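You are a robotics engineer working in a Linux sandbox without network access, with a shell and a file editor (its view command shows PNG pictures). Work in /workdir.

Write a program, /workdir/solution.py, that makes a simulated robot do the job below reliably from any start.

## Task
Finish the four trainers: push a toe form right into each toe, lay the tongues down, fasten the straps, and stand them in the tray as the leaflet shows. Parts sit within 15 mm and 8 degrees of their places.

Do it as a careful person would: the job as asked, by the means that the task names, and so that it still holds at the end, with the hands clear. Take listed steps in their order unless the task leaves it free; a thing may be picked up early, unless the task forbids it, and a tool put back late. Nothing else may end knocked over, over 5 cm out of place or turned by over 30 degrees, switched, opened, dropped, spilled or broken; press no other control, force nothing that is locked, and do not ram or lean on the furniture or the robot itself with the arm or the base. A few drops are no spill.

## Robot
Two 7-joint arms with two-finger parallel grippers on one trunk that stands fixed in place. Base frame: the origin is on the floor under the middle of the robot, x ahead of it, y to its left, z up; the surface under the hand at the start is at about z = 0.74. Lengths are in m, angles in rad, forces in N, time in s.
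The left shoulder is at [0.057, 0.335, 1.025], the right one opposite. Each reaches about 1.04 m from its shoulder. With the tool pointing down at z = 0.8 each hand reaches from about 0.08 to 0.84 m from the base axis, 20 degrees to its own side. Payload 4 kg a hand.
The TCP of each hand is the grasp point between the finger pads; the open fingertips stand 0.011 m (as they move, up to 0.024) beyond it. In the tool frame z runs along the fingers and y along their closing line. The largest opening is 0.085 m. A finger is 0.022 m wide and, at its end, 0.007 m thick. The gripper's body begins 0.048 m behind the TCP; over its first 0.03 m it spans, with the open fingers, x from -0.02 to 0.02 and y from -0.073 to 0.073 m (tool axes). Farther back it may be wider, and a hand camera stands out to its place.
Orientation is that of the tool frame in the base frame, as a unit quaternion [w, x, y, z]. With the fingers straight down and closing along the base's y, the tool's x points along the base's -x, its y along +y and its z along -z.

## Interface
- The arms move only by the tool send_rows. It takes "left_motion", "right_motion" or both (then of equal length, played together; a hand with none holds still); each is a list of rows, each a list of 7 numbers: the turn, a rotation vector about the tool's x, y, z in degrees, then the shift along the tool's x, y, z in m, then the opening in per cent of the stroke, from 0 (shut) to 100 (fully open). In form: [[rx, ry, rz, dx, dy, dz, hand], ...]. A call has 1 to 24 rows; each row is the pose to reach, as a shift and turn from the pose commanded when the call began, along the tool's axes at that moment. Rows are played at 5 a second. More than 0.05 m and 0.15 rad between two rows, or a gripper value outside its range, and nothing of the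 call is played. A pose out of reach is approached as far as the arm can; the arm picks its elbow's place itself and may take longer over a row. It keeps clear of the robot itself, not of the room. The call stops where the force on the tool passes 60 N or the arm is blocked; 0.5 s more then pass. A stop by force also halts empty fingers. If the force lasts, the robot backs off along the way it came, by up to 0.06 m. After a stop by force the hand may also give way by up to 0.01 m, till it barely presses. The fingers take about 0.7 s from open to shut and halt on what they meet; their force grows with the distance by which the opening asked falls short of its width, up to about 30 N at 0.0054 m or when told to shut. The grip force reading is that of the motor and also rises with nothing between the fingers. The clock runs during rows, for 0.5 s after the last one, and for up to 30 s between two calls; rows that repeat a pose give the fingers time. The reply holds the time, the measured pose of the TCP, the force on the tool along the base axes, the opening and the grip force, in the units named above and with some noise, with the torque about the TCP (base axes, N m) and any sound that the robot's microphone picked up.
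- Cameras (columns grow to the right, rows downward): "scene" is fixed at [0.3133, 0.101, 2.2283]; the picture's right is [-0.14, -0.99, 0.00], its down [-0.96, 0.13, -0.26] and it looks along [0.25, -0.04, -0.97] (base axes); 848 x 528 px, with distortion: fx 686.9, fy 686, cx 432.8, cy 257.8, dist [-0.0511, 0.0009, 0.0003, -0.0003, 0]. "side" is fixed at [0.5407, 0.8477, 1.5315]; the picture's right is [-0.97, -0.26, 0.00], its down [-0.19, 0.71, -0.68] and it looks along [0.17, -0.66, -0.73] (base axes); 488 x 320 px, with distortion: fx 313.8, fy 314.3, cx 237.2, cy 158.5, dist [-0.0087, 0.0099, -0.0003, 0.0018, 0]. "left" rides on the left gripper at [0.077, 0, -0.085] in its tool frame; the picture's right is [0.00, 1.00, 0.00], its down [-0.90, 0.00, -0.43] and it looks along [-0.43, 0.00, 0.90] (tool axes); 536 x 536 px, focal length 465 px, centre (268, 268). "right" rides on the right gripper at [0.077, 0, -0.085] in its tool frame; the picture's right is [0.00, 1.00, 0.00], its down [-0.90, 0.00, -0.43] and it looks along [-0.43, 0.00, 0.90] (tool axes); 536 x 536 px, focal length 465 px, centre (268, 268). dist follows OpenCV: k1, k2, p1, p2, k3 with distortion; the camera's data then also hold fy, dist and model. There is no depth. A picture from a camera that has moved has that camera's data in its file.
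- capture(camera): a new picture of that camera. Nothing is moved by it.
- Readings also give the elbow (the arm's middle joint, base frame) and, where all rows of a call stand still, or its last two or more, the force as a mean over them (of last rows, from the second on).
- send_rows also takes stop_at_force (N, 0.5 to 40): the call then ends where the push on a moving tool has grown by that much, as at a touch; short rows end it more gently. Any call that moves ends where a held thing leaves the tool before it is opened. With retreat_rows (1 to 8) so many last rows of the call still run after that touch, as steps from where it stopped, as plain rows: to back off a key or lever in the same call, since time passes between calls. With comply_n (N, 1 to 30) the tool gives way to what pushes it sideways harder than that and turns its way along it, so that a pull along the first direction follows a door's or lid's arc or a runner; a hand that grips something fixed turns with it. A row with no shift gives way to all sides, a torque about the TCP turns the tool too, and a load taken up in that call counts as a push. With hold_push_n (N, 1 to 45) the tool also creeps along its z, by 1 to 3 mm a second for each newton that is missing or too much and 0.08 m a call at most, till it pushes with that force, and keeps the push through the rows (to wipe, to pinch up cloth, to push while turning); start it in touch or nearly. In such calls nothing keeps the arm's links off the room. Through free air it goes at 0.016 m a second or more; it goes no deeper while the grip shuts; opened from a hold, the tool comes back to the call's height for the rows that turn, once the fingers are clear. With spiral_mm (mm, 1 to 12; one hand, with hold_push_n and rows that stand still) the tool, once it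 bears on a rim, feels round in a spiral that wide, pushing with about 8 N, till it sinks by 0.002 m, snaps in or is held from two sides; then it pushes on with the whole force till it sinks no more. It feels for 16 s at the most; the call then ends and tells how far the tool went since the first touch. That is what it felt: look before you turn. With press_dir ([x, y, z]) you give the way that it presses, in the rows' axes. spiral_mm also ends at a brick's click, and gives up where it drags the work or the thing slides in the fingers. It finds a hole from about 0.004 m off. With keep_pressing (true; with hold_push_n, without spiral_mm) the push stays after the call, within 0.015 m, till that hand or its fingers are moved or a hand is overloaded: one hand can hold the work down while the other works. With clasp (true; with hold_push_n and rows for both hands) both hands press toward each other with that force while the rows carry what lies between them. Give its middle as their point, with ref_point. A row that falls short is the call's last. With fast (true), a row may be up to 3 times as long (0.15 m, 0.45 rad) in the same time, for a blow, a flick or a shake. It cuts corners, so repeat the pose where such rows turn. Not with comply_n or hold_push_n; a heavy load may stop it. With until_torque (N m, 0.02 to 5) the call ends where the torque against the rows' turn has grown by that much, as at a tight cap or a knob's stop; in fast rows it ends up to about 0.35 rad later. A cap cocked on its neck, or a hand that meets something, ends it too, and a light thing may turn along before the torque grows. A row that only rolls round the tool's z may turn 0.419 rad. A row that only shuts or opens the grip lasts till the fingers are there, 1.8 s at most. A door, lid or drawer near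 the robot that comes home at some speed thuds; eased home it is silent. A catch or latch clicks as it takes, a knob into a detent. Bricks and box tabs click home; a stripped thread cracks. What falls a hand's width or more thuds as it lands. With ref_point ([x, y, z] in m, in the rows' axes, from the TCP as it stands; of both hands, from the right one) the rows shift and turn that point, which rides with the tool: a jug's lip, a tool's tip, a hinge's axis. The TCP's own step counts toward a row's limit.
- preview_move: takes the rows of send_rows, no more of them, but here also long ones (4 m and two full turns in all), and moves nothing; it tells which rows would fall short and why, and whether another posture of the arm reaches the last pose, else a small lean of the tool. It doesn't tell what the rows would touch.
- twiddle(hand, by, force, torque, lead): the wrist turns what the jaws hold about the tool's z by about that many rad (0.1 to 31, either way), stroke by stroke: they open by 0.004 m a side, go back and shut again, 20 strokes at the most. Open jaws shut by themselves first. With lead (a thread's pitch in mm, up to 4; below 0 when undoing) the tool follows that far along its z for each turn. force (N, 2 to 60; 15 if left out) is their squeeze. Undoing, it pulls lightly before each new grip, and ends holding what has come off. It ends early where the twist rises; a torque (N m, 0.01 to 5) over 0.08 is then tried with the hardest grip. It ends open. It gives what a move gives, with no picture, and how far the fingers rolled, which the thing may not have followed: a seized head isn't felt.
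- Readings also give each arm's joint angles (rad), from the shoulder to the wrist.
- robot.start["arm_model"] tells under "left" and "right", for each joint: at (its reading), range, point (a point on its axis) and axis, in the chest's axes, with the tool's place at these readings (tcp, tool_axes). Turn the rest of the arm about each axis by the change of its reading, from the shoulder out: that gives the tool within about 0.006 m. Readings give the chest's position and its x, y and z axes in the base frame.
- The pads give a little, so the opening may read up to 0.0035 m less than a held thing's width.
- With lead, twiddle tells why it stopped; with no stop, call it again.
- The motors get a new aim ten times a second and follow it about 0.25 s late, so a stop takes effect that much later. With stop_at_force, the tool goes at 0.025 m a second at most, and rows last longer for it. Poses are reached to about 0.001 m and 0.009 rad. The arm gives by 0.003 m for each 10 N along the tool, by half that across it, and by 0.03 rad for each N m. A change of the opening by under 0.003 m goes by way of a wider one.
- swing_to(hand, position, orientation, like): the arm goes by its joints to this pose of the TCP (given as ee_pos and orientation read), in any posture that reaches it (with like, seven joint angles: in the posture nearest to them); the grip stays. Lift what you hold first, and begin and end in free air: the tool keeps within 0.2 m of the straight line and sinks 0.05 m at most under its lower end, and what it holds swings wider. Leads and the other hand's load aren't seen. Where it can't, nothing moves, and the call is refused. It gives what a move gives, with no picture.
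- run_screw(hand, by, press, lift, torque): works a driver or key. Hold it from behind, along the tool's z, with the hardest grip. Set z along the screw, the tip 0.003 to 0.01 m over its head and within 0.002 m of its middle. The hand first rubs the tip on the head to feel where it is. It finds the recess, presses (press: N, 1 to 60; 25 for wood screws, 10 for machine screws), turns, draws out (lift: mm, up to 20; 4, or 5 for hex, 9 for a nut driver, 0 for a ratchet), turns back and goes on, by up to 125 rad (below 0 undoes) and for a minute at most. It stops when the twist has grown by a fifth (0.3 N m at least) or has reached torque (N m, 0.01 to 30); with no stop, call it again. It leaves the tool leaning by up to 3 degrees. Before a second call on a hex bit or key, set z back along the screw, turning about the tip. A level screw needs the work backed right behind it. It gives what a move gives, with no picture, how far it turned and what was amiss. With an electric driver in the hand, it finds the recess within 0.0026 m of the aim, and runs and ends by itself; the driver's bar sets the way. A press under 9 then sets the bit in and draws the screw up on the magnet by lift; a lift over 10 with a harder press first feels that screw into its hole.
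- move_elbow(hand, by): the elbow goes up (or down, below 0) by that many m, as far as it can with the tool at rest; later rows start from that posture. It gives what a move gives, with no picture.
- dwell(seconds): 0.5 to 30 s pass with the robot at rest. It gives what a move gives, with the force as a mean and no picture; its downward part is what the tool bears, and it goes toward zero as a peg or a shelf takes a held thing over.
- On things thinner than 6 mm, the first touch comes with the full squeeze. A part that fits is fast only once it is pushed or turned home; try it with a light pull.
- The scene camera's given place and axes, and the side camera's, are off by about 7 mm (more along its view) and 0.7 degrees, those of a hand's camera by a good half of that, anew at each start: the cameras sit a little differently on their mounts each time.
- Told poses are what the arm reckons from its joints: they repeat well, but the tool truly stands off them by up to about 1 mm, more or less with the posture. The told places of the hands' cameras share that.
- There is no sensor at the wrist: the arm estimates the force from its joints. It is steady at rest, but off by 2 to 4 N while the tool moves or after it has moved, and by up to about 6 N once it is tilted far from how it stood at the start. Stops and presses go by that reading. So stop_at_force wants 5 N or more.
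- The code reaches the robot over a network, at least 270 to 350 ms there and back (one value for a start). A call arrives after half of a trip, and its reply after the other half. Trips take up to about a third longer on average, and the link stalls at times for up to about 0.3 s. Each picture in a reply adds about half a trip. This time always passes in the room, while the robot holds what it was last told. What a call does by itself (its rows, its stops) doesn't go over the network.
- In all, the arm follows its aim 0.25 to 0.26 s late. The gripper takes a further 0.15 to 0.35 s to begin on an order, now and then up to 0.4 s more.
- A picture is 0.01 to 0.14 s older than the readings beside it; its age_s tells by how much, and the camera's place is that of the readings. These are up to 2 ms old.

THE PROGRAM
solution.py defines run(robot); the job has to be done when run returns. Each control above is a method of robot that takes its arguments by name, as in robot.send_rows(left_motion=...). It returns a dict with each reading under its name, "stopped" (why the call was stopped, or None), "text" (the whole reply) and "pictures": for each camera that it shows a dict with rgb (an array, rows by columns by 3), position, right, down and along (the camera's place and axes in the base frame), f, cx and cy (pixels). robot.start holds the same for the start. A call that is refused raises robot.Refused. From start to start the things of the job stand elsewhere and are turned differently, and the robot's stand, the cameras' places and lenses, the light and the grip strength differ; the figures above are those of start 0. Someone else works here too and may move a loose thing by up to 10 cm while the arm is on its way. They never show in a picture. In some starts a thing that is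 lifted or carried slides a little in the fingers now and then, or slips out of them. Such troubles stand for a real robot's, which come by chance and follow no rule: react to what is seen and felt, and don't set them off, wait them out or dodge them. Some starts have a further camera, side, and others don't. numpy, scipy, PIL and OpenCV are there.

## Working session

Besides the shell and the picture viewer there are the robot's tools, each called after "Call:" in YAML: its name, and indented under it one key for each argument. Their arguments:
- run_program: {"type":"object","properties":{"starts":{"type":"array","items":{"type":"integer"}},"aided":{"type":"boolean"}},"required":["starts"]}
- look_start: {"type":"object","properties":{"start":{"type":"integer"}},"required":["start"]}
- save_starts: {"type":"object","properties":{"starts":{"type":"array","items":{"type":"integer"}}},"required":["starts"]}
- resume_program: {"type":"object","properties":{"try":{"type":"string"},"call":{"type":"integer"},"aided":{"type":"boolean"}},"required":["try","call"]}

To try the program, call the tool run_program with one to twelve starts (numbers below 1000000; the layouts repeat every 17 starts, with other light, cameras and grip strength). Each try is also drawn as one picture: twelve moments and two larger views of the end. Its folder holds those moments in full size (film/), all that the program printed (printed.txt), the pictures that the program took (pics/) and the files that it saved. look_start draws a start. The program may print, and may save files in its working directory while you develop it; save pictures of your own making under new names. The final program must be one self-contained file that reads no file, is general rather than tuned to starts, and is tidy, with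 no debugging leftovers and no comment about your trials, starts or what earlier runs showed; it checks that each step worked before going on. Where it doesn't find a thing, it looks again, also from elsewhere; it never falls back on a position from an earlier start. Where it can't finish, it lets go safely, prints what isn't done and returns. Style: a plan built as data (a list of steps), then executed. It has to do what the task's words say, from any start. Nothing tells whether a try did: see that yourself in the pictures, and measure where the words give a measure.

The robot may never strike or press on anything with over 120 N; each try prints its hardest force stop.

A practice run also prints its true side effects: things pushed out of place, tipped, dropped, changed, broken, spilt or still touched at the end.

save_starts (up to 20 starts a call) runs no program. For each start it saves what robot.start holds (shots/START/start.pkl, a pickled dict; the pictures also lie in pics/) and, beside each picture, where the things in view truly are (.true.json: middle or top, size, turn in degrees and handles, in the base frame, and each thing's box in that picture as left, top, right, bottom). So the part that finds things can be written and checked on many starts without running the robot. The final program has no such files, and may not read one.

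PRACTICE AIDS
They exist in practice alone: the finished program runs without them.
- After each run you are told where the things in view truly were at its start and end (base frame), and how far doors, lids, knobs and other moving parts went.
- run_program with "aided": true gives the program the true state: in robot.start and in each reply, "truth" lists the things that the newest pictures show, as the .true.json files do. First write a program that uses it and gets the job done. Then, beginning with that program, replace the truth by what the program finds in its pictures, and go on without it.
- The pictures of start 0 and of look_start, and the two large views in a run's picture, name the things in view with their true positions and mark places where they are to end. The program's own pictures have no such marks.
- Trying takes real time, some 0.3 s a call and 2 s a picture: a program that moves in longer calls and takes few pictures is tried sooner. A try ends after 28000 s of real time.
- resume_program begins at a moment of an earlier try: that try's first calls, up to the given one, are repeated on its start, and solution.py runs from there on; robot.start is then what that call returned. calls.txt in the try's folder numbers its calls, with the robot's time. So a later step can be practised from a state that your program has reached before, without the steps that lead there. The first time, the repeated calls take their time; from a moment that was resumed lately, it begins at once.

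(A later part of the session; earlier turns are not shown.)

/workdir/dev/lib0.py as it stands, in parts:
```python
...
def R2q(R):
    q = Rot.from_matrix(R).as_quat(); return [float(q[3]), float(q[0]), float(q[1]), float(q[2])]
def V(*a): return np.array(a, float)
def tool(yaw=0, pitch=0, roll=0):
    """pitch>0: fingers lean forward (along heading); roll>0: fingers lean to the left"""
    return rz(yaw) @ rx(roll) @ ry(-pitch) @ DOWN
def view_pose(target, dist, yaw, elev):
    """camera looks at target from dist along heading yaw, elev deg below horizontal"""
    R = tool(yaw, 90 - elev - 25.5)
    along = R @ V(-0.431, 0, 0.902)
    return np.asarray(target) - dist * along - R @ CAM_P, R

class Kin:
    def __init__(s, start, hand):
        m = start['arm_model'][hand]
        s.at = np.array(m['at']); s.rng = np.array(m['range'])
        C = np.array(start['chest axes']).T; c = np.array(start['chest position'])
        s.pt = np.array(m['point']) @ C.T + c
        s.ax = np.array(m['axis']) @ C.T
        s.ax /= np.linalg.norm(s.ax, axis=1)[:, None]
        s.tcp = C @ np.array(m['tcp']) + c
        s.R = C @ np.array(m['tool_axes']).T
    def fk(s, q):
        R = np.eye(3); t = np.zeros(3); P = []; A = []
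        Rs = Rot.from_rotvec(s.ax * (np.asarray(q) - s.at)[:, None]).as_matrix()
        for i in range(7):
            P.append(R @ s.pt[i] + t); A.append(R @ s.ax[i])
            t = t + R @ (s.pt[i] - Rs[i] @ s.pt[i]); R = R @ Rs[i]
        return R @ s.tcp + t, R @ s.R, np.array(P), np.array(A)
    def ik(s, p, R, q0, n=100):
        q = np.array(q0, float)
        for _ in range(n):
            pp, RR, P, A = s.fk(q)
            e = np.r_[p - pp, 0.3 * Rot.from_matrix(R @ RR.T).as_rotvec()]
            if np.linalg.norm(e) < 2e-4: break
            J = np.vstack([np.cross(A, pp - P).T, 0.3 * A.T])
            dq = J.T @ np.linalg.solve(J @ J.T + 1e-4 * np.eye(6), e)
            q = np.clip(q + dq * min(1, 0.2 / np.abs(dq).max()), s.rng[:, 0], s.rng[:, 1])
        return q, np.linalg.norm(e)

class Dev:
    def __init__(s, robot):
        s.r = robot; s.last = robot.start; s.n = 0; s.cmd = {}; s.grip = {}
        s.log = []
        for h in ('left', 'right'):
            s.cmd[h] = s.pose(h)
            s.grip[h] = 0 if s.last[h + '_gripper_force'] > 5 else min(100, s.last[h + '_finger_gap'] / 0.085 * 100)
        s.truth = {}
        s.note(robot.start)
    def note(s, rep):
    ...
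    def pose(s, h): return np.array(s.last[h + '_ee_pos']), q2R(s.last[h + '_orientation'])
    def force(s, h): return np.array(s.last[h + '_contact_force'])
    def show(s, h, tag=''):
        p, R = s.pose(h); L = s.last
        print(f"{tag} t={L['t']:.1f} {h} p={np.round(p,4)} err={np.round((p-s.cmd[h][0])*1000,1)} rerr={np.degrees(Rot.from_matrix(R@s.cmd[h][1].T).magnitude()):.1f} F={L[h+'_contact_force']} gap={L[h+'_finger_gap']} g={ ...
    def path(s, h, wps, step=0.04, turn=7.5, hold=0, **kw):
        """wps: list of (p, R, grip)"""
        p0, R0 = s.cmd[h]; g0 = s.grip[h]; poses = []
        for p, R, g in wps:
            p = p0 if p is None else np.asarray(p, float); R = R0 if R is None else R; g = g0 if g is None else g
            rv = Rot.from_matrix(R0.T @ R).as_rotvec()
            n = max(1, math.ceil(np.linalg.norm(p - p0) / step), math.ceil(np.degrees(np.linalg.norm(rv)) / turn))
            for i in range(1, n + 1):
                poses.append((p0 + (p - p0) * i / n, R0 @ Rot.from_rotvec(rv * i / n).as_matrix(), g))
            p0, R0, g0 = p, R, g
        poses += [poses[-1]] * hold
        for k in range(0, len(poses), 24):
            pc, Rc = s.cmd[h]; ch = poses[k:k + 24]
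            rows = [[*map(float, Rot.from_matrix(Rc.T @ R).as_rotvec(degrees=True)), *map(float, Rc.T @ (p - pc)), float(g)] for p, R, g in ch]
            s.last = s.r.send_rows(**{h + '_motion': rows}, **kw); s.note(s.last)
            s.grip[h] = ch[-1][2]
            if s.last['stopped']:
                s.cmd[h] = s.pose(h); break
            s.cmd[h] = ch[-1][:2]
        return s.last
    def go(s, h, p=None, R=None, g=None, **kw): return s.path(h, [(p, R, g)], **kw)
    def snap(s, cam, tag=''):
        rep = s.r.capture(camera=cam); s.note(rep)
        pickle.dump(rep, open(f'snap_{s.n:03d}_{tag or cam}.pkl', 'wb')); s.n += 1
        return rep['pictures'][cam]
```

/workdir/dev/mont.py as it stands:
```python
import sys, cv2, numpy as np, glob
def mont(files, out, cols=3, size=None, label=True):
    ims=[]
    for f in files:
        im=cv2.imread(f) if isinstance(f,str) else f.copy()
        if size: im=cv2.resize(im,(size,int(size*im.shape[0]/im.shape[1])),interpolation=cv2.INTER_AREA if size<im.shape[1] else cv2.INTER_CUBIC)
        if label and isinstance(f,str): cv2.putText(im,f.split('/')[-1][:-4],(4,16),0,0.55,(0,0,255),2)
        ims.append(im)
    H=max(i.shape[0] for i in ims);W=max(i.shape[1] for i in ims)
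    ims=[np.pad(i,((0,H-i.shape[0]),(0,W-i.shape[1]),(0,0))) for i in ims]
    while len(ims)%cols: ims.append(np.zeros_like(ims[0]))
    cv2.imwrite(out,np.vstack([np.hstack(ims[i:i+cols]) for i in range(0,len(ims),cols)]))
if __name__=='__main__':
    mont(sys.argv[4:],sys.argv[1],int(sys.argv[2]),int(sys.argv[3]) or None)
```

View /workdir/v/a.png

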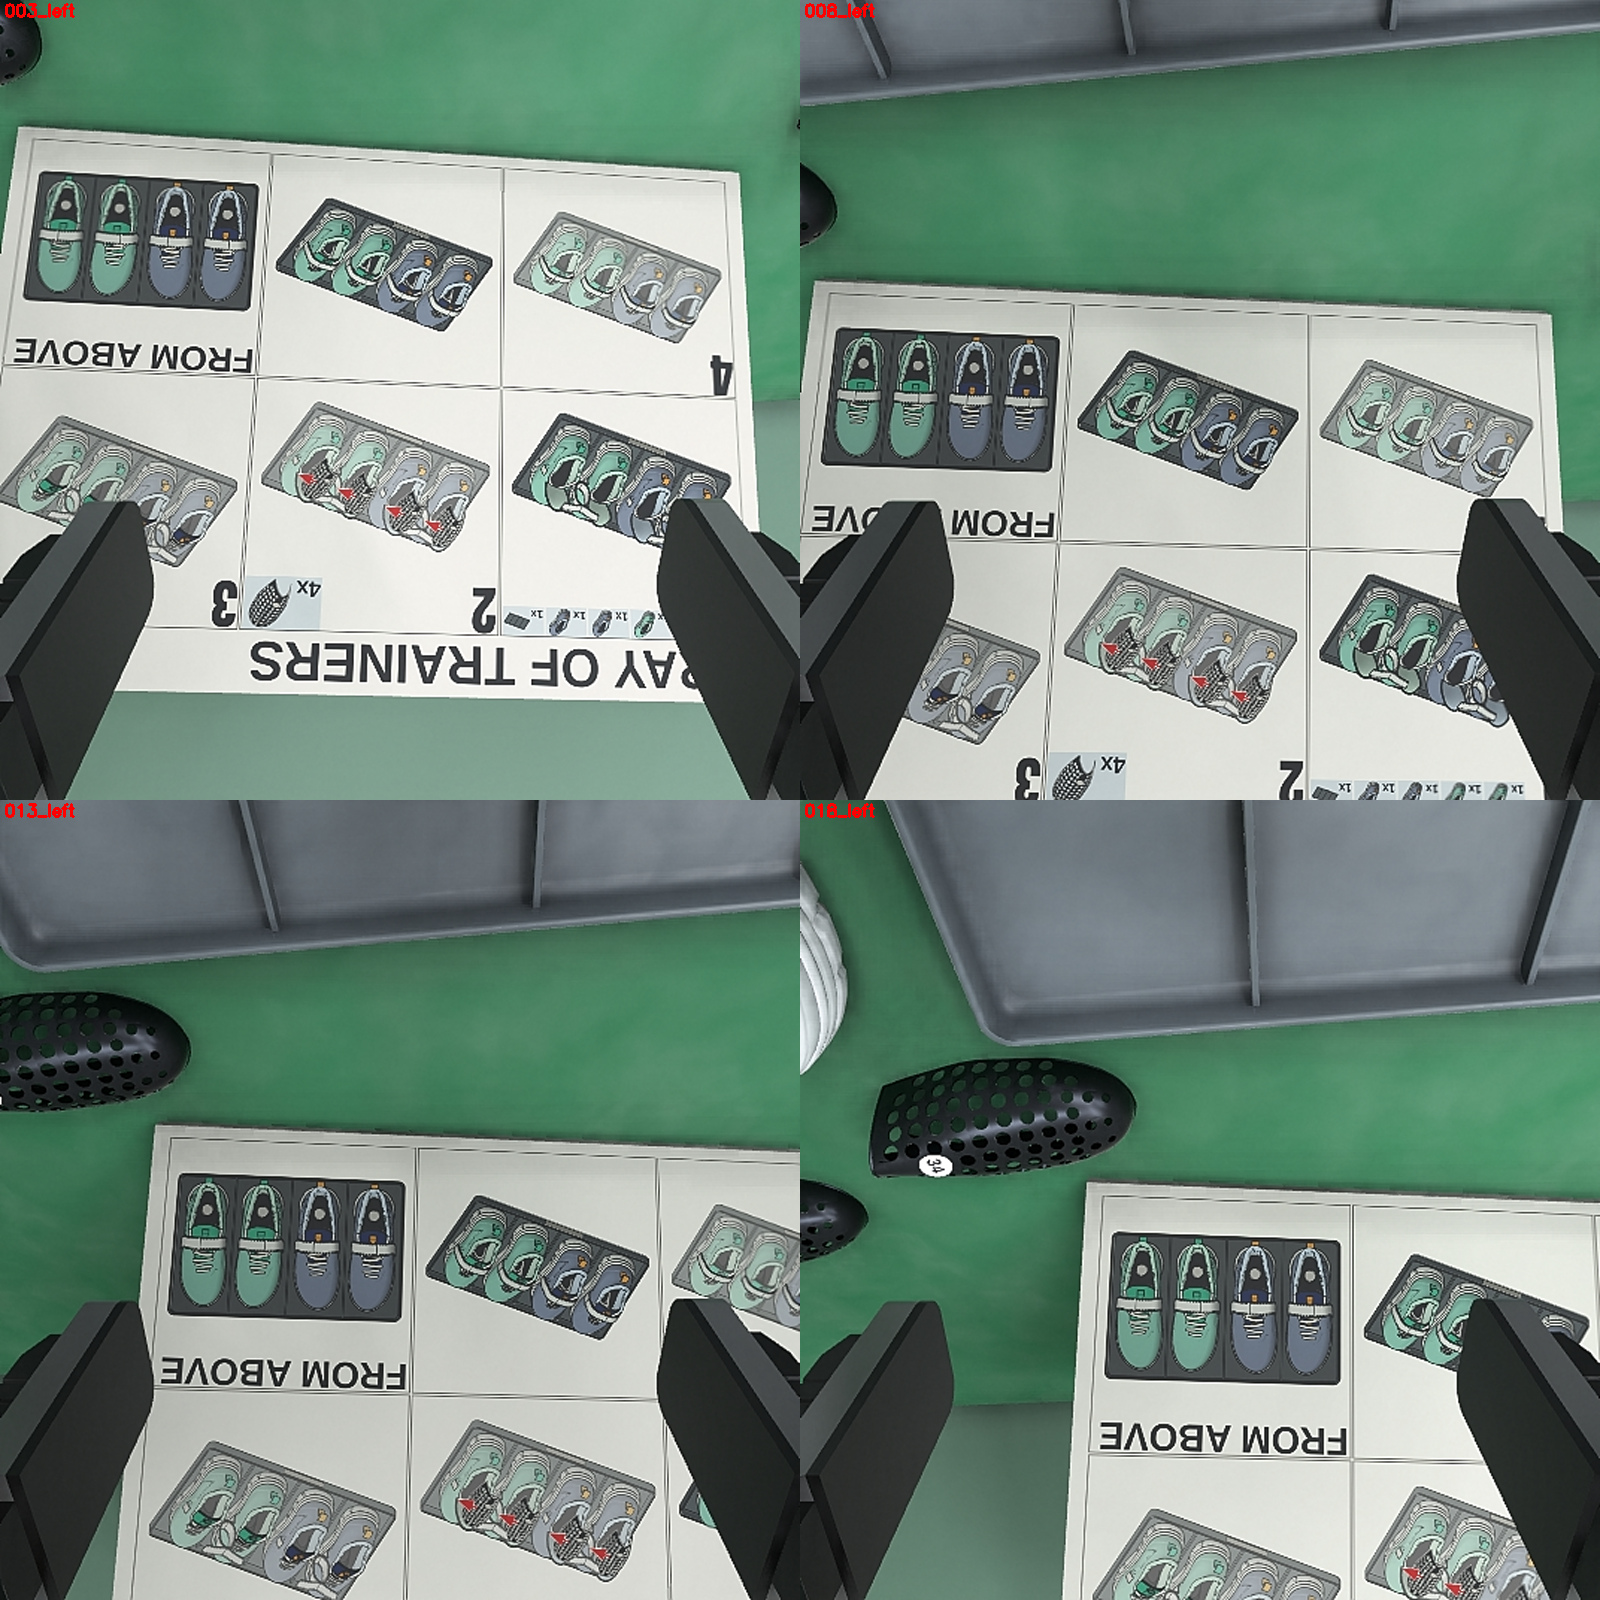

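```bash
cd /workdir/dev && python3 - <<'EOF'
s=open('lib0.py').read()
s=s.replace("""            s.cmd[h] = ch[-1][:2]
""","""            s.cmd[h] = ch[-1][:2]
            if np.linalg.norm(s.pose(h)[0] - s.cmd[h][0]) > 0.004 + 0.0004 * np.linalg.norm(s.force(h)):
                print('   SHORT', np.round(s.pose(h)[0] - s.cmd[h][0], 4), [l for l in s.last['text'].split('\\n') if not l.startswith(('left_', 'right_', 'chest', 't:'))])
                s.cmd[h] = s.pose(h); break
""")
open('lib0.py','w').write(s)
EOF
cat > e2.py <<'EOF'

def run(robot):
    d = Dev(robot)
    d.go('right', V(0.4, -0.25, 1.05))
    for tg, dist, yaw, el in [((1.08, 0.17, 0.89), 0.22, -10, 12), ((1.06, 0.04, 0.89), 0.22, -20, 12), ((0.95, -0.08, 0.79), 0.22, -25, 25)]:
        p, R = view_pose(V(*tg), dist, yaw, el)
        d.go('left', p, R); d.show('left'); d.snap('left', 'leaf')
    d.go('left', V(0.6, 0.3, 1.05), tool())
    c = V(0.674, 0.538, 0.79)
    for tg, dist, yaw, el in [(c, 0.30, 0, 90), (c, 0.30, 0, 60), (c, 0.28, 0, 35),(c+V(0.0,0,-0.02), 0.20, 0, 45), (c, 0.32, 45, 50), (c, 0.32, 90, 45), (c, 0.30, 0, 70), (c, 0.30, -45, 45), (c, 0.30, -90, 45), (c, 0.30, -90, 15)]:
        p, R = view_pose(V(*tg), dist, yaw, el)
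        d.go('left', p, R); d.show('left'); d.snap('left', 'shoe')
    d.go('left', V(0.6, 0.6, 1.05), tool())
    c = V(0.886, 0.482, 0.76)
    for tg, dist, yaw, el in [(c, 0.25, -22, 45), (c, 0.22, 0, 64)]:
        p, R = view_pose(V(*tg), dist, yaw, el)
        d.go('left', p, R); d.show('left'); d.snap('left', 'form')
    print(robot.preview_move(left_motion=[[0,0,0,-0.3,0,0,100]]))
    for t in d.truth.values():
        if 'blue right' in t['name']: print(t)
EOF
cat lib0.py e2.py > ../solution.py
```

```text
(no output)
```

Call:
run_program:
  starts: [0]
  aided: true

```text
start 0: the program ran to its end; ended at 47 s after 34 calls; force stops 0; side effects: none; picture: runs/003_start0/film.png
truly, at the start (base frame, m): pair tray middle [0.652, 0.069, 0.752], turned -90.0 degrees; blue left trainer middle [0.635, 0.392, 0.793], turned -86.0 degrees; toe form middle [0.886, 0.482, 0.76], turned -112.0 degrees; blue right trainer middle [0.674, 0.538, 0.793], turned -93.0 degrees; toe form middle [0.879, 0.346, 0.76], turned 72.0 degrees; green left trainer middle [0.643, -0.373, 0.793], turned -89.0 degrees; toe form middle [0.835, -0.153, 0.76], turned -2.0 degrees; green right trainer middle [0.665, -0.233, 0.793], turned -90.0 degrees; toe form middle [0.904, -0.32, 0.76], turned 4.0 degrees; green right strap end middle [0.668, -0.156, 0.88], turned to 68.8 degrees (shut 0.0, open 70.0); blue left strap end middle [0.643, 0.315, 0.88], turned to 68.8 degrees (shut 0.0, open 70.0); green right inner collar middle [0.63, -0.205, 0.812], turned to -0.0 degrees (shut 0.0, open 28.0); blue left inner collar middle [0.602, 0.362, 0.812], turned to -0.0 degrees (shut 0.0, open 28.0); green right strap middle [0.668, -0.174, 0.824], turned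 to 86.0 degrees (shut 0.0, open 88.0); blue left strap middle [0.641, 0.332, 0.824], turned to 86.0 degrees (shut 0.0, open 88.0); green right tongue middle [0.689, -0.234, 0.845], turned to 60.0 degrees (shut 0.0, open 75.0)
truly, at the end (base frame, m): pair tray middle [0.652, 0.069, 0.752], turned -90.0 degrees; blue left trainer middle [0.635, 0.392, 0.793], turned -86.0 degrees; toe form middle [0.886, 0.482, 0.76], turned -112.0 degrees; blue right trainer middle [0.674, 0.538, 0.793], turned -93.0 degrees; toe form middle [0.879, 0.346, 0.76], turned 72.0 degrees; green left trainer middle [0.643, -0.373, 0.793], turned -89.0 degrees; toe form middle [0.835, -0.153, 0.76], turned -2.0 degrees; green right trainer middle [0.665, -0.233, 0.793], turned -90.0 degrees; toe form middle [0.904, -0.32, 0.76], turned 4.0 degrees; blue right strap end middle [0.682, 0.615, 0.88], turned to 68.8 degrees (shut 0.0, open 70.0); blue right tongue middle [0.698, 0.536, 0.845], turned to 60.0 degrees (shut 0.0, open 75.0); blue right strap middle [0.681, 0.598, 0.824], turned to 86.0 degrees (shut 0.0, open 88.0); blue right inner collar middle [0.641, 0.568, 0.812], turned to -0.0 degrees (shut 0.0, open 28.0); blue right outer collar middle [0.638, 0.511, 0.812], turned to -0.0 degrees (shut 0.0, open 28.0); blue left tongue middle [0.659, 0.394, 0.845], turned to 60.0 degrees (shut 0.0, open 75.0); blue left outer collar middle [0.599, 0.419, 0.812], turned to -0.0 degrees (shut 0.0, open 28.0)
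truly, parts that move: green right strap end turns from 0 (shut) to 70 (open) degrees: 68.8 at the start, 68.8 to 68.8 on the way, 68.8 at the end; blue left strap end turns from 0 (shut) to 70 (open) degrees: 68.8 at the start, 68.8 to 68.8 on the way, 68.8 at the end; green right inner collar turns from 0 (shut) to 28 (open) degrees: -0 at the start, -0 to -0 on the way, -0 at the end; blue left inner collar turns from 0 (shut) to 28 (open) degrees: -0 at the start, -0 to -0 on the way, -0 at the end; green right strap turns from 0 (shut) to 88 (open) degrees: 86 at the start, 86 to 86 on the way, 86 at the end; blue left strap turns from 0 (shut) to 88 (open) degrees: 86 at the start, 86 to 86 on the way, 86 at the end; green right tongue turns from 0 (shut) to 75 (open) degrees: 60 at the start, 60 to 60 on the way, 60 at the end; blue left tongue turns from 0 (shut) to 75 (open) degrees: 60 at the start, 60 to 60 on the way, 60 at the end
 [0.682, 0.615, 0.88], 'moves': 'turns', 'axis': [-1.0, 0.06, 0.0], 'pivot': [0.681, 0.603, 0.851], 'now': 68.8, 'shut_open': [0.0, 70.0]}, {'name': 'blue right tongue', 'centre': [0.698, 0.536, 0.845], 'handles': [[0.701, 0.536, 0.872]], 'moves': 'turns', 'axis': [0.06, 1.0, 0.0], 'pivot': [0.705, 0.536, 0.808], 'now': 60.0, 'shut_open': [0.0, 75.0]}, {'name': 'blue right strap', 'centre': [0.681, 0.598, 0.824], 'handles': [[0.681, 0.604, 0.843]], 'moves': 'turns', 'axis': [-1.0, 0.06, 0.0], 'pivot': [0.679, 0.576, 0.802], 'now': 86.0, 'shut_open': [0.0, 88.0]}, {'name': 'blue right inner collar', 'centre': [0.641, 0.568, 0.812], 'moves': 'turns', 'axis': [-1.0, -0.03, 0.09], 'pivot': [0.648, 0.572, 0.798], 'now': -0.0, 'shut_open': [0.0, 28.0]}, {'name': 'blue right outer collar', 'centre': [0.638, 0.511, 0.812], 'moves': 'turns',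 'axis': [0.99, -0.15, -0.09], 'pivot': [0.644, 0.506, 0.798], 'now': -0.0, 'shut_open': [0.0, 28.0]}, {'name': 'blue left tongue', 'centre': [0.659, 0.394, 0.845], 'handles': [[0.662, 0.394, 0.872]], 'moves': 'turns', 'axis': [-0.06, 1.0, 0.0], 'pivot': [0.666, 0.394, 0.808], 'now': 60.0, 'shut_open': [0.0, 75.0]}, {'name': 'blue left outer collar', 'centre': [0.599, 0.419, 0.812], 'moves': 'turns', 'axis': [-0.98, -0.15, 0.09], 'pivot': [0.605, 0.424, 0.798], 'now': -0.0, 'shut_open': [0.0, 28.0]}], 'pictures': {}}
{'name': 'blue right trainer', 'centre': [0.674, 0.538, 0.793], 'size': [0.086, 0.238, 0.106], 'yaw': -93.0, 'tilt': 0, 'foot_top_z': [0.74, 0.846]}
{'name': 'blue right outer collar', 'centre': [0.638, 0.511, 0.812], 'moves': 'turns', 'axis': [0.99, -0.15, -0.09], 'pivot': [0.644, 0.506, 0.798], 'now': -0.0, 'shut_open': [0.0, 28.0]}
{'name': 'blue right tongue', 'centre': [0.698, 0.536, 0.845], 'handles': [[0.701, 0.536, 0.872]], 'moves': 'turns', 'axis': [0.06, 1.0, 0.0], 'pivot': [0.705, 0.536, 0.808], 'now': 60.0, 'shut_open': [0.0, 75.0]}
{'name': 'blue right strap end', 'centre': [0.682, 0.615, 0.88], 'moves': 'turns', 'axis': [-1.0, 0.06, 0.0], 'pivot': [0.681, 0.603, 0.851], 'now': 68.8, 'shut_open': [0.0, 70.0]}
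{'name': 'blue right inner collar', 'centre': [0.641, 0.568, 0.812], 'moves': 'turns', 'axis': [-1.0, -0.03, 0.09], 'pivot': [0.648, 0.572, 0.798], 'now': -0.0, 'shut_open': [0.0, 28.0]}
{'name': 'blue right strap', 'centre': [0.681, 0.598, 0.824], 'handles': [[0.681, 0.604, 0.843]], 'moves': 'turns', 'axis': [-1.0, 0.06, 0.0], 'pivot': [0.679, 0.576, 0.802], 'now': 86.0, 'shut_open': [0.0, 88.0]}
```

```bash
cd /workdir; cut -c1-260 runs/003_start0/printed.txt | head -30; python3 -c "
import sys; sys.path.insert(0,'dev')
from mont import *
import pickle
fs=sorted(glob.glob('runs/003_start0/snap_*.pkl'))
ims=[cv2.rotate(pickle.load(open(f,'rb'))['pictures']['left']['rgb'][:,:,::-1].copy(),cv2.ROTATE_180) for f in fs]
print(fs)
mont(ims[:3],'v/a.png',3,660)
mont(ims[3:9],'v/b.png',3)
mont(ims[9:],'v/c.png',3)
"
```

```text
 t=5.3 left p=[0.9802 0.1876 0.9449] err=[-0.5  0.1 -0. ] rerr=0.2 F=[1.2, 1.3, 0.0] gap=0.0851 g=0.1 stop=None []
 t=7.5 left p=[0.965 0.075 0.945] err=[-0.2  0.5  0.1] rerr=0.1 F=[0.4, 1.5, 1.4] gap=0.0851 g=0.1 stop=None []
 t=10.1 left p=[ 0.8712 -0.0439  0.8662] err=[-0.9 -0.2  0. ] rerr=0.2 F=[-0.1, 0.4, 1.6] gap=0.0851 g=0.1 stop=None []
   SHORT [-0.058  -0.1274  0.0376] ['left hand out of reach, approached as far as the arm can: row 4 (row 4: joint 6, 7 at its end (1 is at the shoulder); short by 0.028 m and 0.052 rad)', "left joints allow a turn about the tool's z of: [0.0, -6.283]"]
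 t=17.4 left p=[0.6487 0.4106 1.0176] err=[0. 0. 0.] rerr=0.0 F=[0.7, -1.1, -0.1] gap=0.0851 g=0.1 stop=None []
 t=20.5 left p=[0.6075 0.5383 0.9697] err=[ 0.2  0.3 -1.2] rerr=0.4 F=[-1.3, 0.3, 0.2] gap=0.0851 g=0.2 stop=None []
 t=22.9 left p=[0.5536 0.5379 0.9131] err=[ 0.1 -0.1 -1.2] rerr=0.4 F=[1.0, 1.0, 1.1] gap=0.0851 g=0.1 stop=None []
 t=24.9 left p=[0.6339 0.5385 0.8556] err=[ 0.4  0.5 -1.3] rerr=0.4 F=[1.1, 1.8, 0.2] gap=0.0851 g=0.0 stop=None []
 t=27.9 left p=[0.5963 0.46   0.9709] err=[ 0.1 -0.2 -1. ] rerr=0.4 F=[1.1, -1.3, -0.2] gap=0.0851 g=0.0 stop=None []
 t=31.4 left p=[0.6746 0.4138 0.9617] err=[0.6 1.2 0.1] rerr=0.4 F=[0.3, -0.5, -0.6] gap=0.0851 g=0.1 stop=None []
 t=36.9 left p=[0.639  0.5386 0.9793] err=[-0.7  0.6 -0.5] rerr=0.4 F=[1.2, 0.2, -0.1] gap=0.0851 g=0.0 stop=None []
   SHORT [ 0.0393 -0.0718  0.0287] ['left hand out of reach, approached as far as the arm can: row 1 (row 1: joint 6, 7 at its end (1 is at the shoulder); short by 0.006 m and 0.052 rad)', "left joints allow a turn about the tool's z of: [0.0, -6.109]"]
 t=38.8 left p=[0.6346 0.5449 0.9762] err=[0. 0. 0.] rerr=0.0 F=[0.4, -0.3, 0.3] gap=0.0851 g=0.1 stop=None []
   SHORT [-0.0393 -0.1048  0.0291] ['left hand out of reach, approached as far as the arm can: row 1 (row 1: joint 6, 7 at its end (1 is at the shoulder); short by 0.01 m and 0.122 rad)', "left joints allow a turn about the tool's z of: [0.0, -6.109]"]
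 t=40.3 left p=[0.6347 0.5445 0.9766] err=[0. 0. 0.] rerr=0.0 F=[-0.2, -0.6, -0.6] gap=0.0851 g=0.1 stop=None []
   SHORT [-0.0403 -0.168   0.1048] ['left hand out of reach, approached as far as the arm can: row 1 (row 1: joint 6, 7 at its end (1 is at the shoulder); short by 0.014 m and 0.122 rad)', "left joints allow a turn about the tool's z of: [0.0, -6.109]"]
 t=42.0 left p=[0.6337 0.5451 0.9756] err=[0. 0. 0.] rerr=0.0 F=[-0.4, -0.4, 0.0] gap=0.0851 g=0.1 stop=None []
   SHORT [ 0.0221 -0.0376 -0.05  ] ['left hand out of reach, approached as far as the arm can: row 2 (row 2: joint 6, 7 at its end (1 is at the shoulder); short by 0.033 m and 0.017 rad)', "left joints allow a turn about the tool's z of: [0.0, -6.109]"]
   SHORT [-0.1862  0.0483  0.1124] ['left hand out of reach, approached as far as the arm can: row 1 (row 1: joint 6, 7 at its end (1 is at the shoulder); short by 0.029 m and 0.07 rad)', "left joints allow a turn about the tool's z of: [0.0, -6.109]"]
 t=44.8 left p=[0.6294 0.5587 0.9946] err=[0. 0. 0.] rerr=0.0 F=[0.2, 0.4, -0.4] gap=0.0851 g=0.1 stop=None []
   SHORT [-0.2233  0.0697  0.1122] ['left hand out of reach, approached as far as the arm can: row 1 (row 1: joint 6, 7 at its end (1 is at the shoulder); short by 0.021 m and 0.0 rad)', "left joints allow a turn about the tool's z of: [0.0, -6.109]"]
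 t=46.4 left p=[0.6439 0.5517 0.9855] err=[0. 0. 0.] rerr=0.0 F=[0.8, -0.3, 0.7] gap=0.0851 g=0.0 stop=None []
{'stopped': None, 'text': 'left hand would fall short: row 1 (row 1: joint 6, 7 at its end (1 is at the shoulder); short by 0.297 m and 0.0 rad; no clear posture reaches the last pose from here)', 'left hand would fall short': 'row 1 (row 1: joint 6, 7 at its 
{'name': 'blue right trainer', 'centre': [0.674, 0.538, 0.793], 'size': [0.086, 0.238, 0.106], 'yaw': -93.0, 'tilt': 0, 'foot_top_z': [0.74, 0.846]}
{'name': 'blue right outer collar', 'centre': [0.638, 0.511, 0.812], 'moves': 'turns', 'axis': [0.99, -0.15, -0.09], 'pivot': [0.644, 0.506, 0.798], 'now': -0.0, 'shut_open': [0.0, 28.0]}
{'name': 'blue right tongue', 'centre': [0.698, 0.536, 0.845], 'handles': [[0.701, 0.536, 0.872]], 'moves': 'turns', 'axis': [0.06, 1.0, 0.0], 'pivot': [0.705, 0.536, 0.808], 'now': 60.0, 'shut_open': [0.0, 75.0]}
{'name': 'blue right strap end', 'centre': [0.682, 0.615, 0.88], 'moves': 'turns', 'axis': [-1.0, 0.06, 0.0], 'pivot': [0.681, 0.603, 0.851], 'now': 68.8, 'shut_open': [0.0, 70.0]}
{'name': 'blue right inner collar', 'centre': [0.641, 0.568, 0.812], 'moves': 'turns', 'axis': [-1.0, -0.03, 0.09], 'pivot': [0.648, 0.572, 0.798], 'now': -0.0, 'shut_open': [0.0, 28.0]}
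{'name': 'blue right strap', 'centre': [0.681, 0.598, 0.824], 'handles': [[0.681, 0.604, 0.843]], 'moves': 'turns', 'axis': [-1.0, 0.06, 0.0], 'pivot': [0.679, 0.576, 0.802], 'now': 86.0, 'shut_open': [0.0, 88.0]}
['runs/003_start0/snap_000_leaf.pkl', 'runs/003_start0/snap_001_leaf.pkl', 'runs/003_start0/snap_002_leaf.pkl', 'runs/003_start0/snap_003_shoe.pkl', 'runs/003_start0/snap_004_shoe.pkl', 'runs/003_start0/snap_005_shoe.pkl', 'runs/003_start0/snap_006_shoe.pkl', 'runs/003_start0/snap_007_shoe.pkl', 'runs/003_start0/snap_008_shoe.pkl', 'runs/003_start0/snap_009_shoe.pkl', 'runs/003_start0/snap_010_shoe.pkl', 'runs/003_start0/snap_011_shoe.pkl', 'runs/003_start0/snap_012_shoe.pkl', 'runs/003_start0/snap_013_form.pkl', 'runs/003_start0/snap_014_form.pkl']
```

View /workdir/v/a.png

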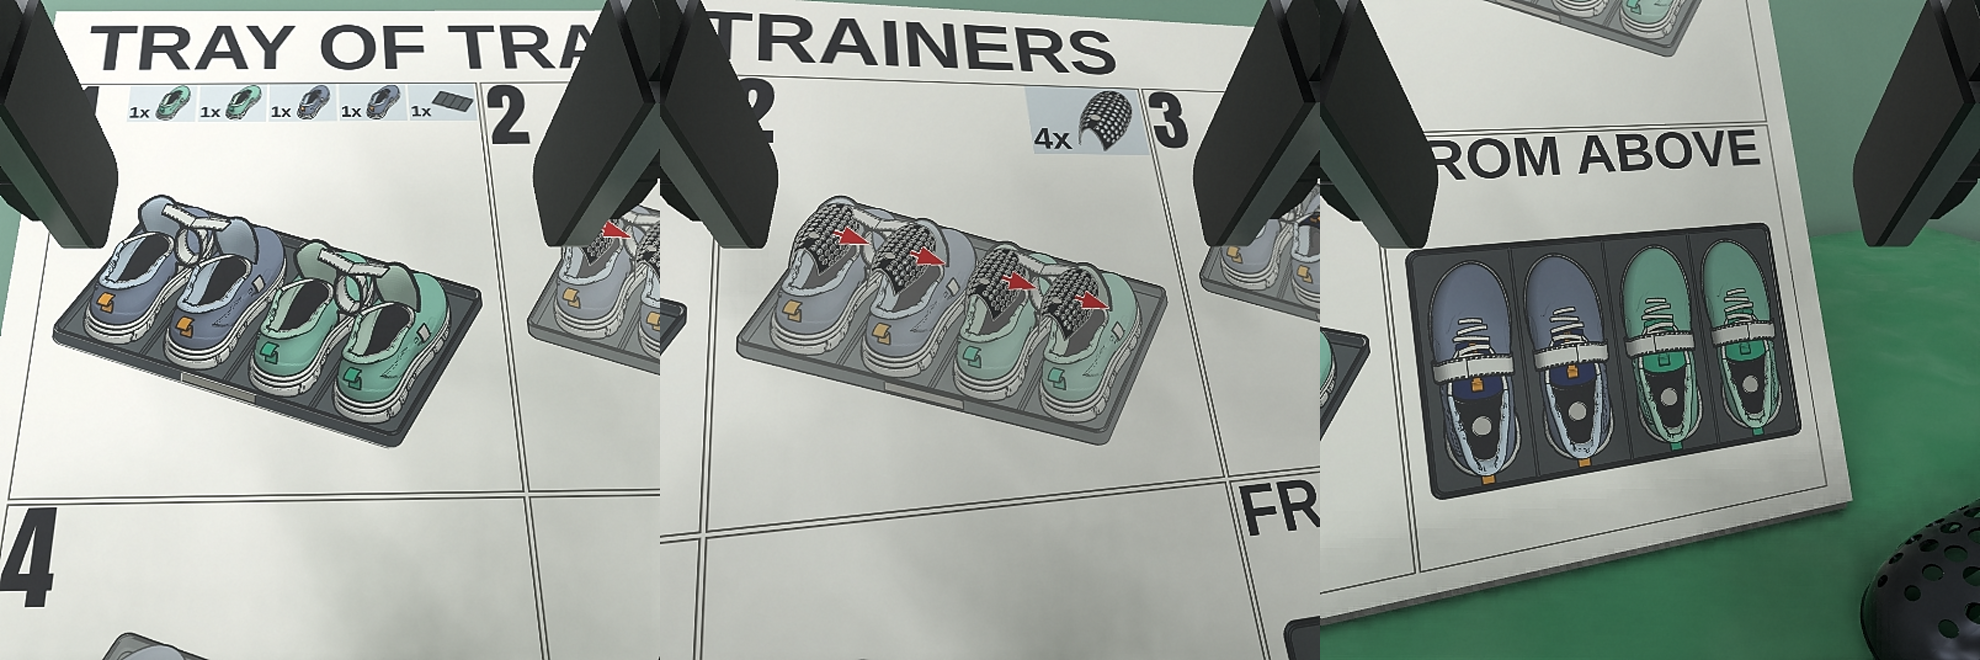

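View /workdir/v/b.png

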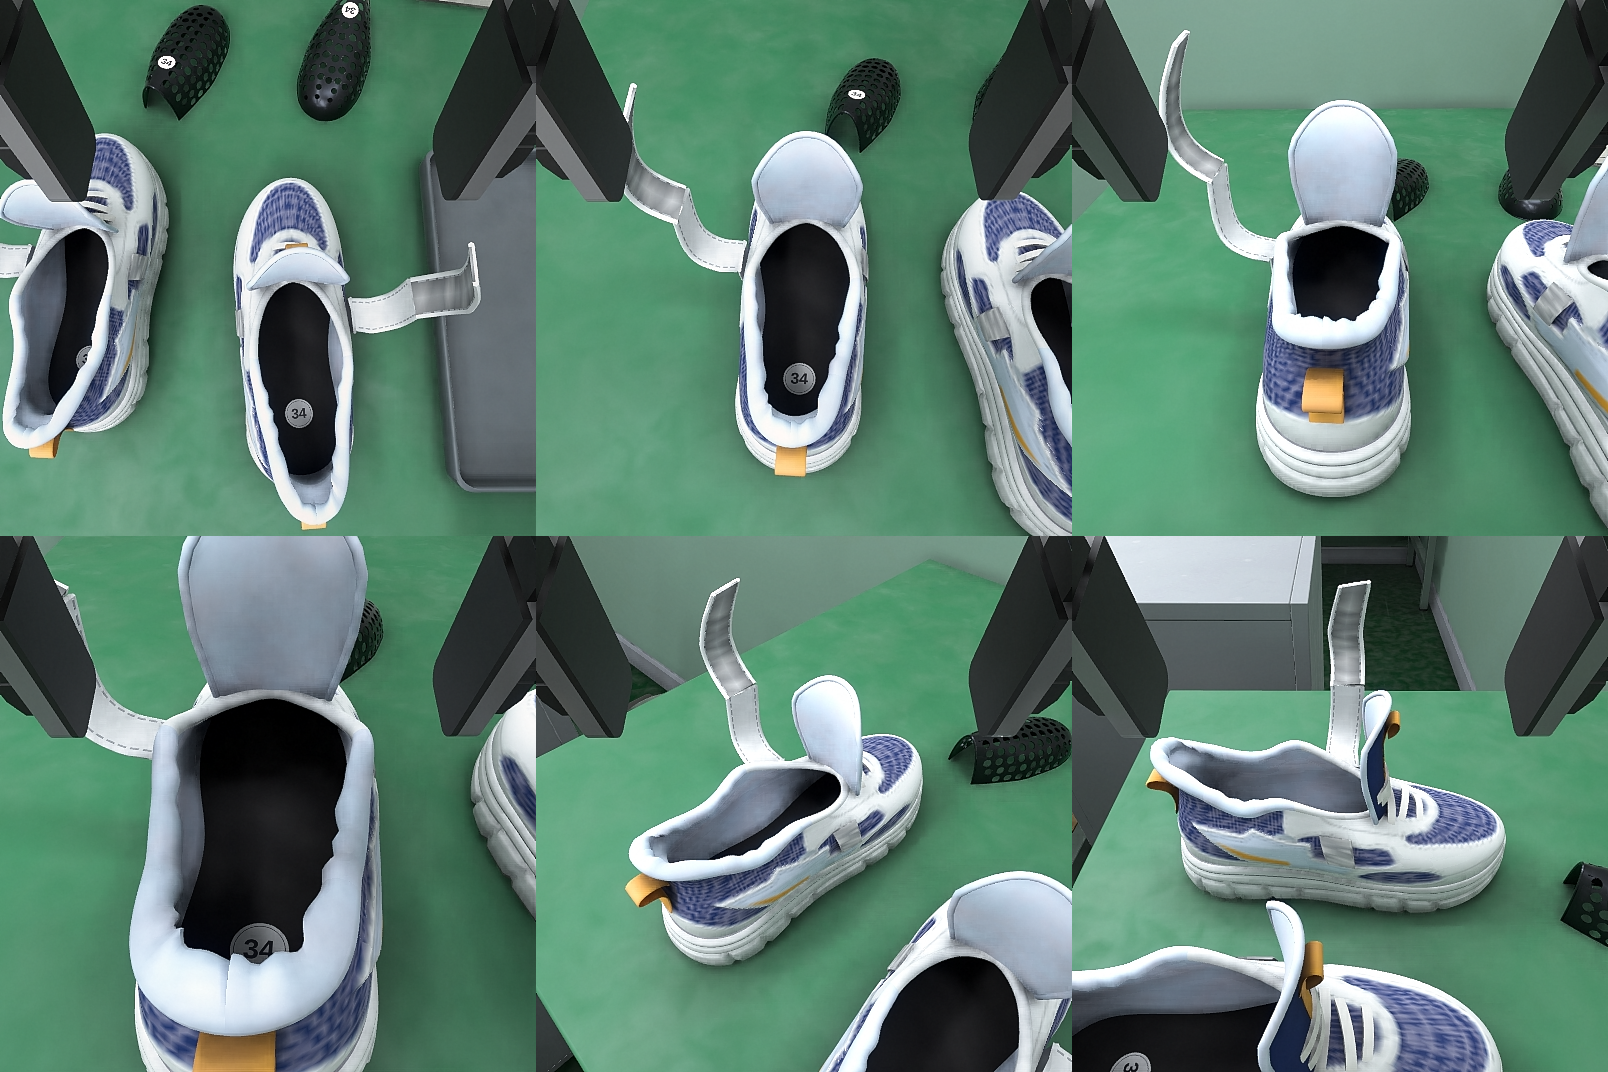

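View /workdir/v/c.png

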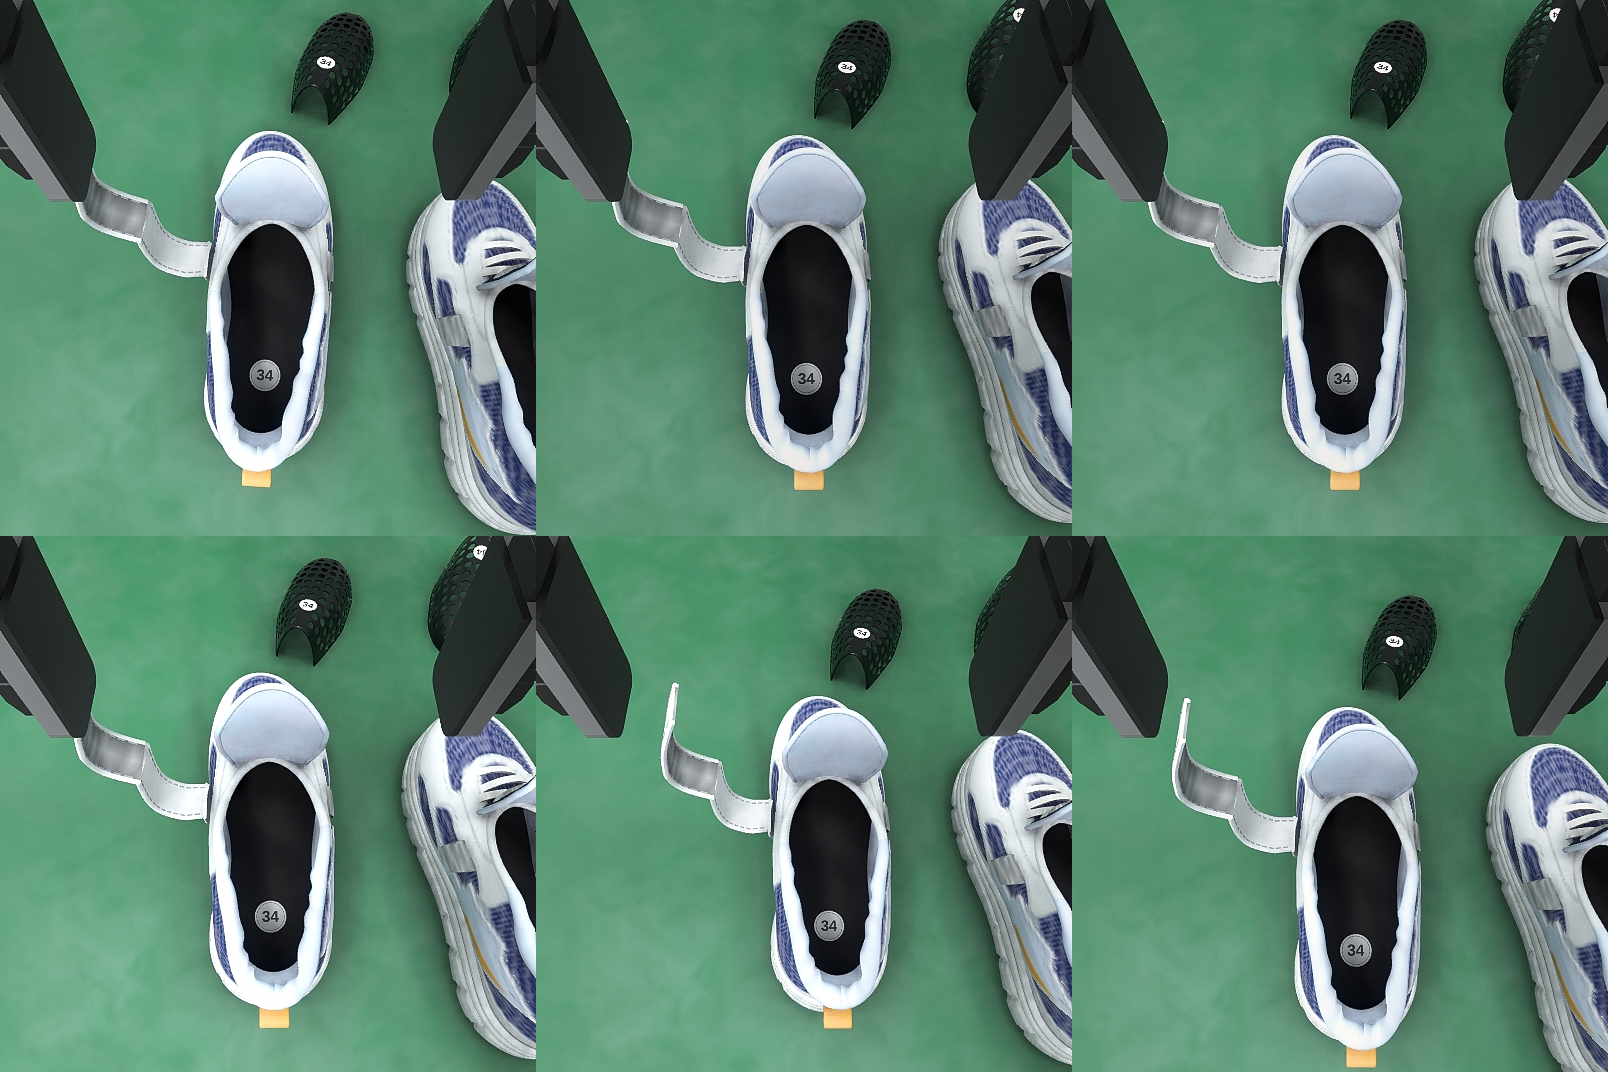

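```bash
cd /workdir/dev && cat >> lib0.py <<'EOF'
    def solve(s, h, p, R, q0=None):
        K = s.kin[h]; best = None
        q0 = np.array(s.last[h + '_joint angles']) if q0 is None else q0
        for q in K.postures(p, R):
            P = K.fk(q)[2]
            m = np.minimum(q - K.rng[:, 0], K.rng[:, 1] - q)
            c = np.sum(np.maximum(0, 0.5 - m) ** 2) * 20 + 0.03 * np.sum((q - q0) ** 2) + 100 * max(0, -0.38 - P[3, 1]) + 100 * max(0, 1.0 - P[3, 2]) - 3 * P[3, 2]
            if best is None or c < best[0]: best = (c, q)
        return None if best is None else best[1]
    def swing(s, h, p, R):
        q = s.solve(h, p, R)
        if q is None: print('   no IK', np.round(p, 3)); return False
        try:
            s.last = s.r.swing_to(hand=h, position=[float(v) for v in p], orientation=R2q(R), like=[float(v) for v in q])
        except s.r.Refused as e:
            print('   refused', e); return False
        s.cmd[h] = (np.array(p), R) if not s.last['stopped'] else s.pose(h)
        print('   like', np.round(q, 2), 'got', np.round(s.last[h + '_joint angles'], 2), 'fk err', np.round(1000 * (s.kin[h].fk(s.last[h + '_joint angles'])[0] - s.pose(h)[0]), 1))
        return True
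EOF
python3 - <<'EOF'
s=open('lib0.py').read()
s=s.replace("""class Dev:
""","""    def postures(s, p, R):
        w = p - 0.31 * R[:, 2] - s.pt[1]
        az = math.atan2(w[1], w[0]); sg = np.sign(s.ax[0, 2]); out = []
        for sw in (-1.0, -0.5, 0.0, 0.5, 1.0):
            for q5, q6 in ((0, 1.2), (2.6, -1.2), (-2.6, -1.2)):
                q = np.array([sg * az + 0.7 * sw, 0.8, sw * (1 if sg < 0 else -1) * -1 * (-1 if sg > 0 else 1), 1.1, q5, q6, 0.0])
                RR = s.fk(q)[1]; A = s.fk(q)[3]
                q[6] = math.atan2(np.cross(RR[:, 0], R[:, 0]) @ A[6], RR[:, 0] @ R[:, 0])
                q, e = s.ik(p, R, np.clip(q, s.rng[:, 0], s.rng[:, 1]), 40)
                if e < 5e-4: out.append(q)
        return out

class Dev:
""").replace("\n\n    def postures","\n    def postures")
import pickle
st=pickle.load(open('../shots/0/start.pkl','rb'))
s=s.replace("class Kin:","MODEL0 = "+repr({k:st[k] for k in ('arm_model','chest axes','chest position')})+"\nclass Kin:")
s=s.replace("        s.log = []\n","        s.log = []; s.kin = {h: Kin(robot.start if 'arm_model' in robot.start else MODEL0, h) for h in ('left', 'right')}\n")
open('lib0.py','w').write(s)
EOF
python3 - <<'EOF'
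import pickle, numpy as np, cv2
from mont import mont
for s in range(17):
    d=pickle.load(open(f'../shots/{s}/start.pkl','rb'))
    print(s,d['chest position'],d['left_ee_pos'],d['right_ee_pos'],np.round(d['left_joint angles'],1),np.round(d['right_joint angles'],1),d['right_elbow'][1],d['pictures']['left']['f'],d['pictures']['right']['f'],'side' in d['pictures'])
mont([f'../shots/{s}/pics/000_{c}.png' for s in (7,15,13,12) for c in ('left','right')],'../v/a.png',4,400)
EOF
```

```text
0 [-0.0001, -0.0, 1.0249] [0.4759, 0.2609, 1.0075] [0.5227, -0.1492, 1.0312] [-0.6  0.6 -1.2  1.6  0.5  1.3  2.5] [-0.   0.6 -0.7  1.3  0.3  1.4  2.5] -0.343 465.3 465.3 True
1 [0.0, -0.0001, 1.0247] [0.4923, 0.2311, 0.9801] [0.5247, -0.1407, 0.9906] [-0.4  0.6 -0.9  1.6  0.5  1.3  2.5] [ 0.   0.6 -0.6  1.4  0.3  1.3  2.5] -0.3279 465.3 465.3 True
2 [-0.0002, -0.0001, 1.0249] [0.4854, 0.2442, 1.0527] [0.4351, -0.1489, 1.0593] [-0.1  0.3 -0.4  1.5  0.1  1.4  2.8] [-0.   0.3 -0.7  1.5  0.2  1.4  2.5] -0.3429 465.3 465.3 True
3 [0.0, 0.0, 1.025] [0.4938, 0.2277, 0.9988] [0.5115, -0.1834, 1.0396] [-0.4  0.5 -0.9  1.5  0.4  1.3  2.5] [-0.2  0.5 -0.8  1.3  0.4  1.4  2.5] -0.373 465.3 465.3 True
4 [0.0002, 0.0002, 1.0248] [0.5235, 0.3319, 1.0014] [0.501, -0.2101, 0.989] [ 0.5  0.5  0.8  1.5 -0.4  1.3 -2.8] [-0.3  0.5 -0.8  1.5  0.4  1.3  2.5] -0.3932 465.3 465.3 True
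5 [-0.0001, 0.0, 1.0248] [0.4911, 0.2329, 0.9801] [0.5275, -0.1278, 1.0243] [-0.4  0.5 -0.9  1.6  0.4  1.2  2.5] [ 0.   0.6 -0.7  1.2  0.4  1.4  2.5] -0.3301 465.3 465.3 True
6 [0.0, 0.0, 1.0249] [0.5307, 0.333, 1.0084] [0.4493, -0.1002, 1.0625] [ 0.6  0.6  1.1  1.5 -0.5  1.4 -2.7] [ 0.2  0.4 -0.4  1.4  0.2  1.4  2.5] -0.2991 465.3 465.3 True
7 [-0.0002, 0.0001, 1.0248] [0.4723, 0.2689, 1.0028] [0.5286, -0.1265, 0.9872] [-0.6  0.6 -1.2  1.6  0.5  1.3  2.5] [ 0.1  0.6 -0.6  1.3  0.3  1.3  2.5] -0.3208 465.3 465.3 True
8 [0.0001, 0.0, 1.0246] [0.4892, 0.3157, 1.0227] [0.5021, -0.2084, 0.9825] [-0.7  0.7 -1.5  1.5  0.7  1.5  2.4] [-0.3  0.6 -0.9  1.5  0.4  1.3  2.5] -0.3981 465.3 465.3 True
9 [-0.0001, -0.0001, 1.0248] [0.5203, 0.35, 1.0353] [0.5254, -0.1385, 1.0101] [ 0.6  0.5  1.1  1.5 -0.5  1.5 -2.6] [-0.   0.6 -0.7  1.3  0.4  1.4  2.5] -0.3381 465.3 465.3 True
10 [0.0, -0.0, 1.0249] [0.4881, 0.239, 0.9869] [0.5239, -0.1435, 0.977] [-0.3  0.5 -0.8  1.6  0.4  1.2  2.6] [ 0.   0.6 -0.6  1.4  0.4  1.3  2.5] -0.3349 465.3 465.3 True
11 [-0.0002, 0.0, 1.0248] [0.4877, 0.2398, 1.0385] [0.5181, -0.1637, 0.9983] [-0.1  0.4 -0.4  1.5  0.1  1.3  2.8] [-0.1  0.6 -0.7  1.4  0.3  1.3  2.5] -0.3491 465.3 465.3 True
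12 [-0.0, -0.0, 1.0248] [0.4679, 0.2773, 1.0329] [0.5089, -0.1901, 1.0413] [-0.6  0.5 -1.2  1.6  0.5  1.4  2.6] [-0.2  0.5 -0.8  1.4  0.4  1.4  2.5] -0.373 465.3 465.3 True
13 [0.0001, 0.0001, 1.0249] [0.3758, 0.6852, 0.9774] [0.5018, -0.2089, 1.0293] [-0.5  0.5  0.5  1.5 -0.3  1.2 -2.1] [-0.3  0.5 -0.9  1.4  0.4  1.4  2.5] -0.3959 465.3 465.3 True
14 [0.0001, 0.0, 1.0246] [0.5339, 0.3281, 0.9955] [0.4433, -0.1194, 1.0759] [-0.5  0.6 -0.9  1.4  0.5  1.3  2.7] [ 0.1  0.4 -0.5  1.4  0.2  1.5  2.5] -0.3159 465.3 465.3 True
15 [-0.0, -0.0, 1.0248] [0.4646, 0.2831, 1.0469] [0.5113, -0.1838, 0.9796] [-0.6  0.5 -1.2  1.5  0.4  1.4  2.6] [-0.2  0.6 -0.8  1.5  0.4  1.3  2.5] -0.3782 465.3 465.3 True
16 [-0.0001, -0.0, 1.0247] [0.4777, 0.2587, 1.079] [0.5244, -0.1422, 1.0267] [-0.4  0.4 -0.8  1.4  0.3  1.5  2.7] [-0.   0.6 -0.7  1.3  0.4  1.4  2.5] -0.3389 465.3 465.3 True
```

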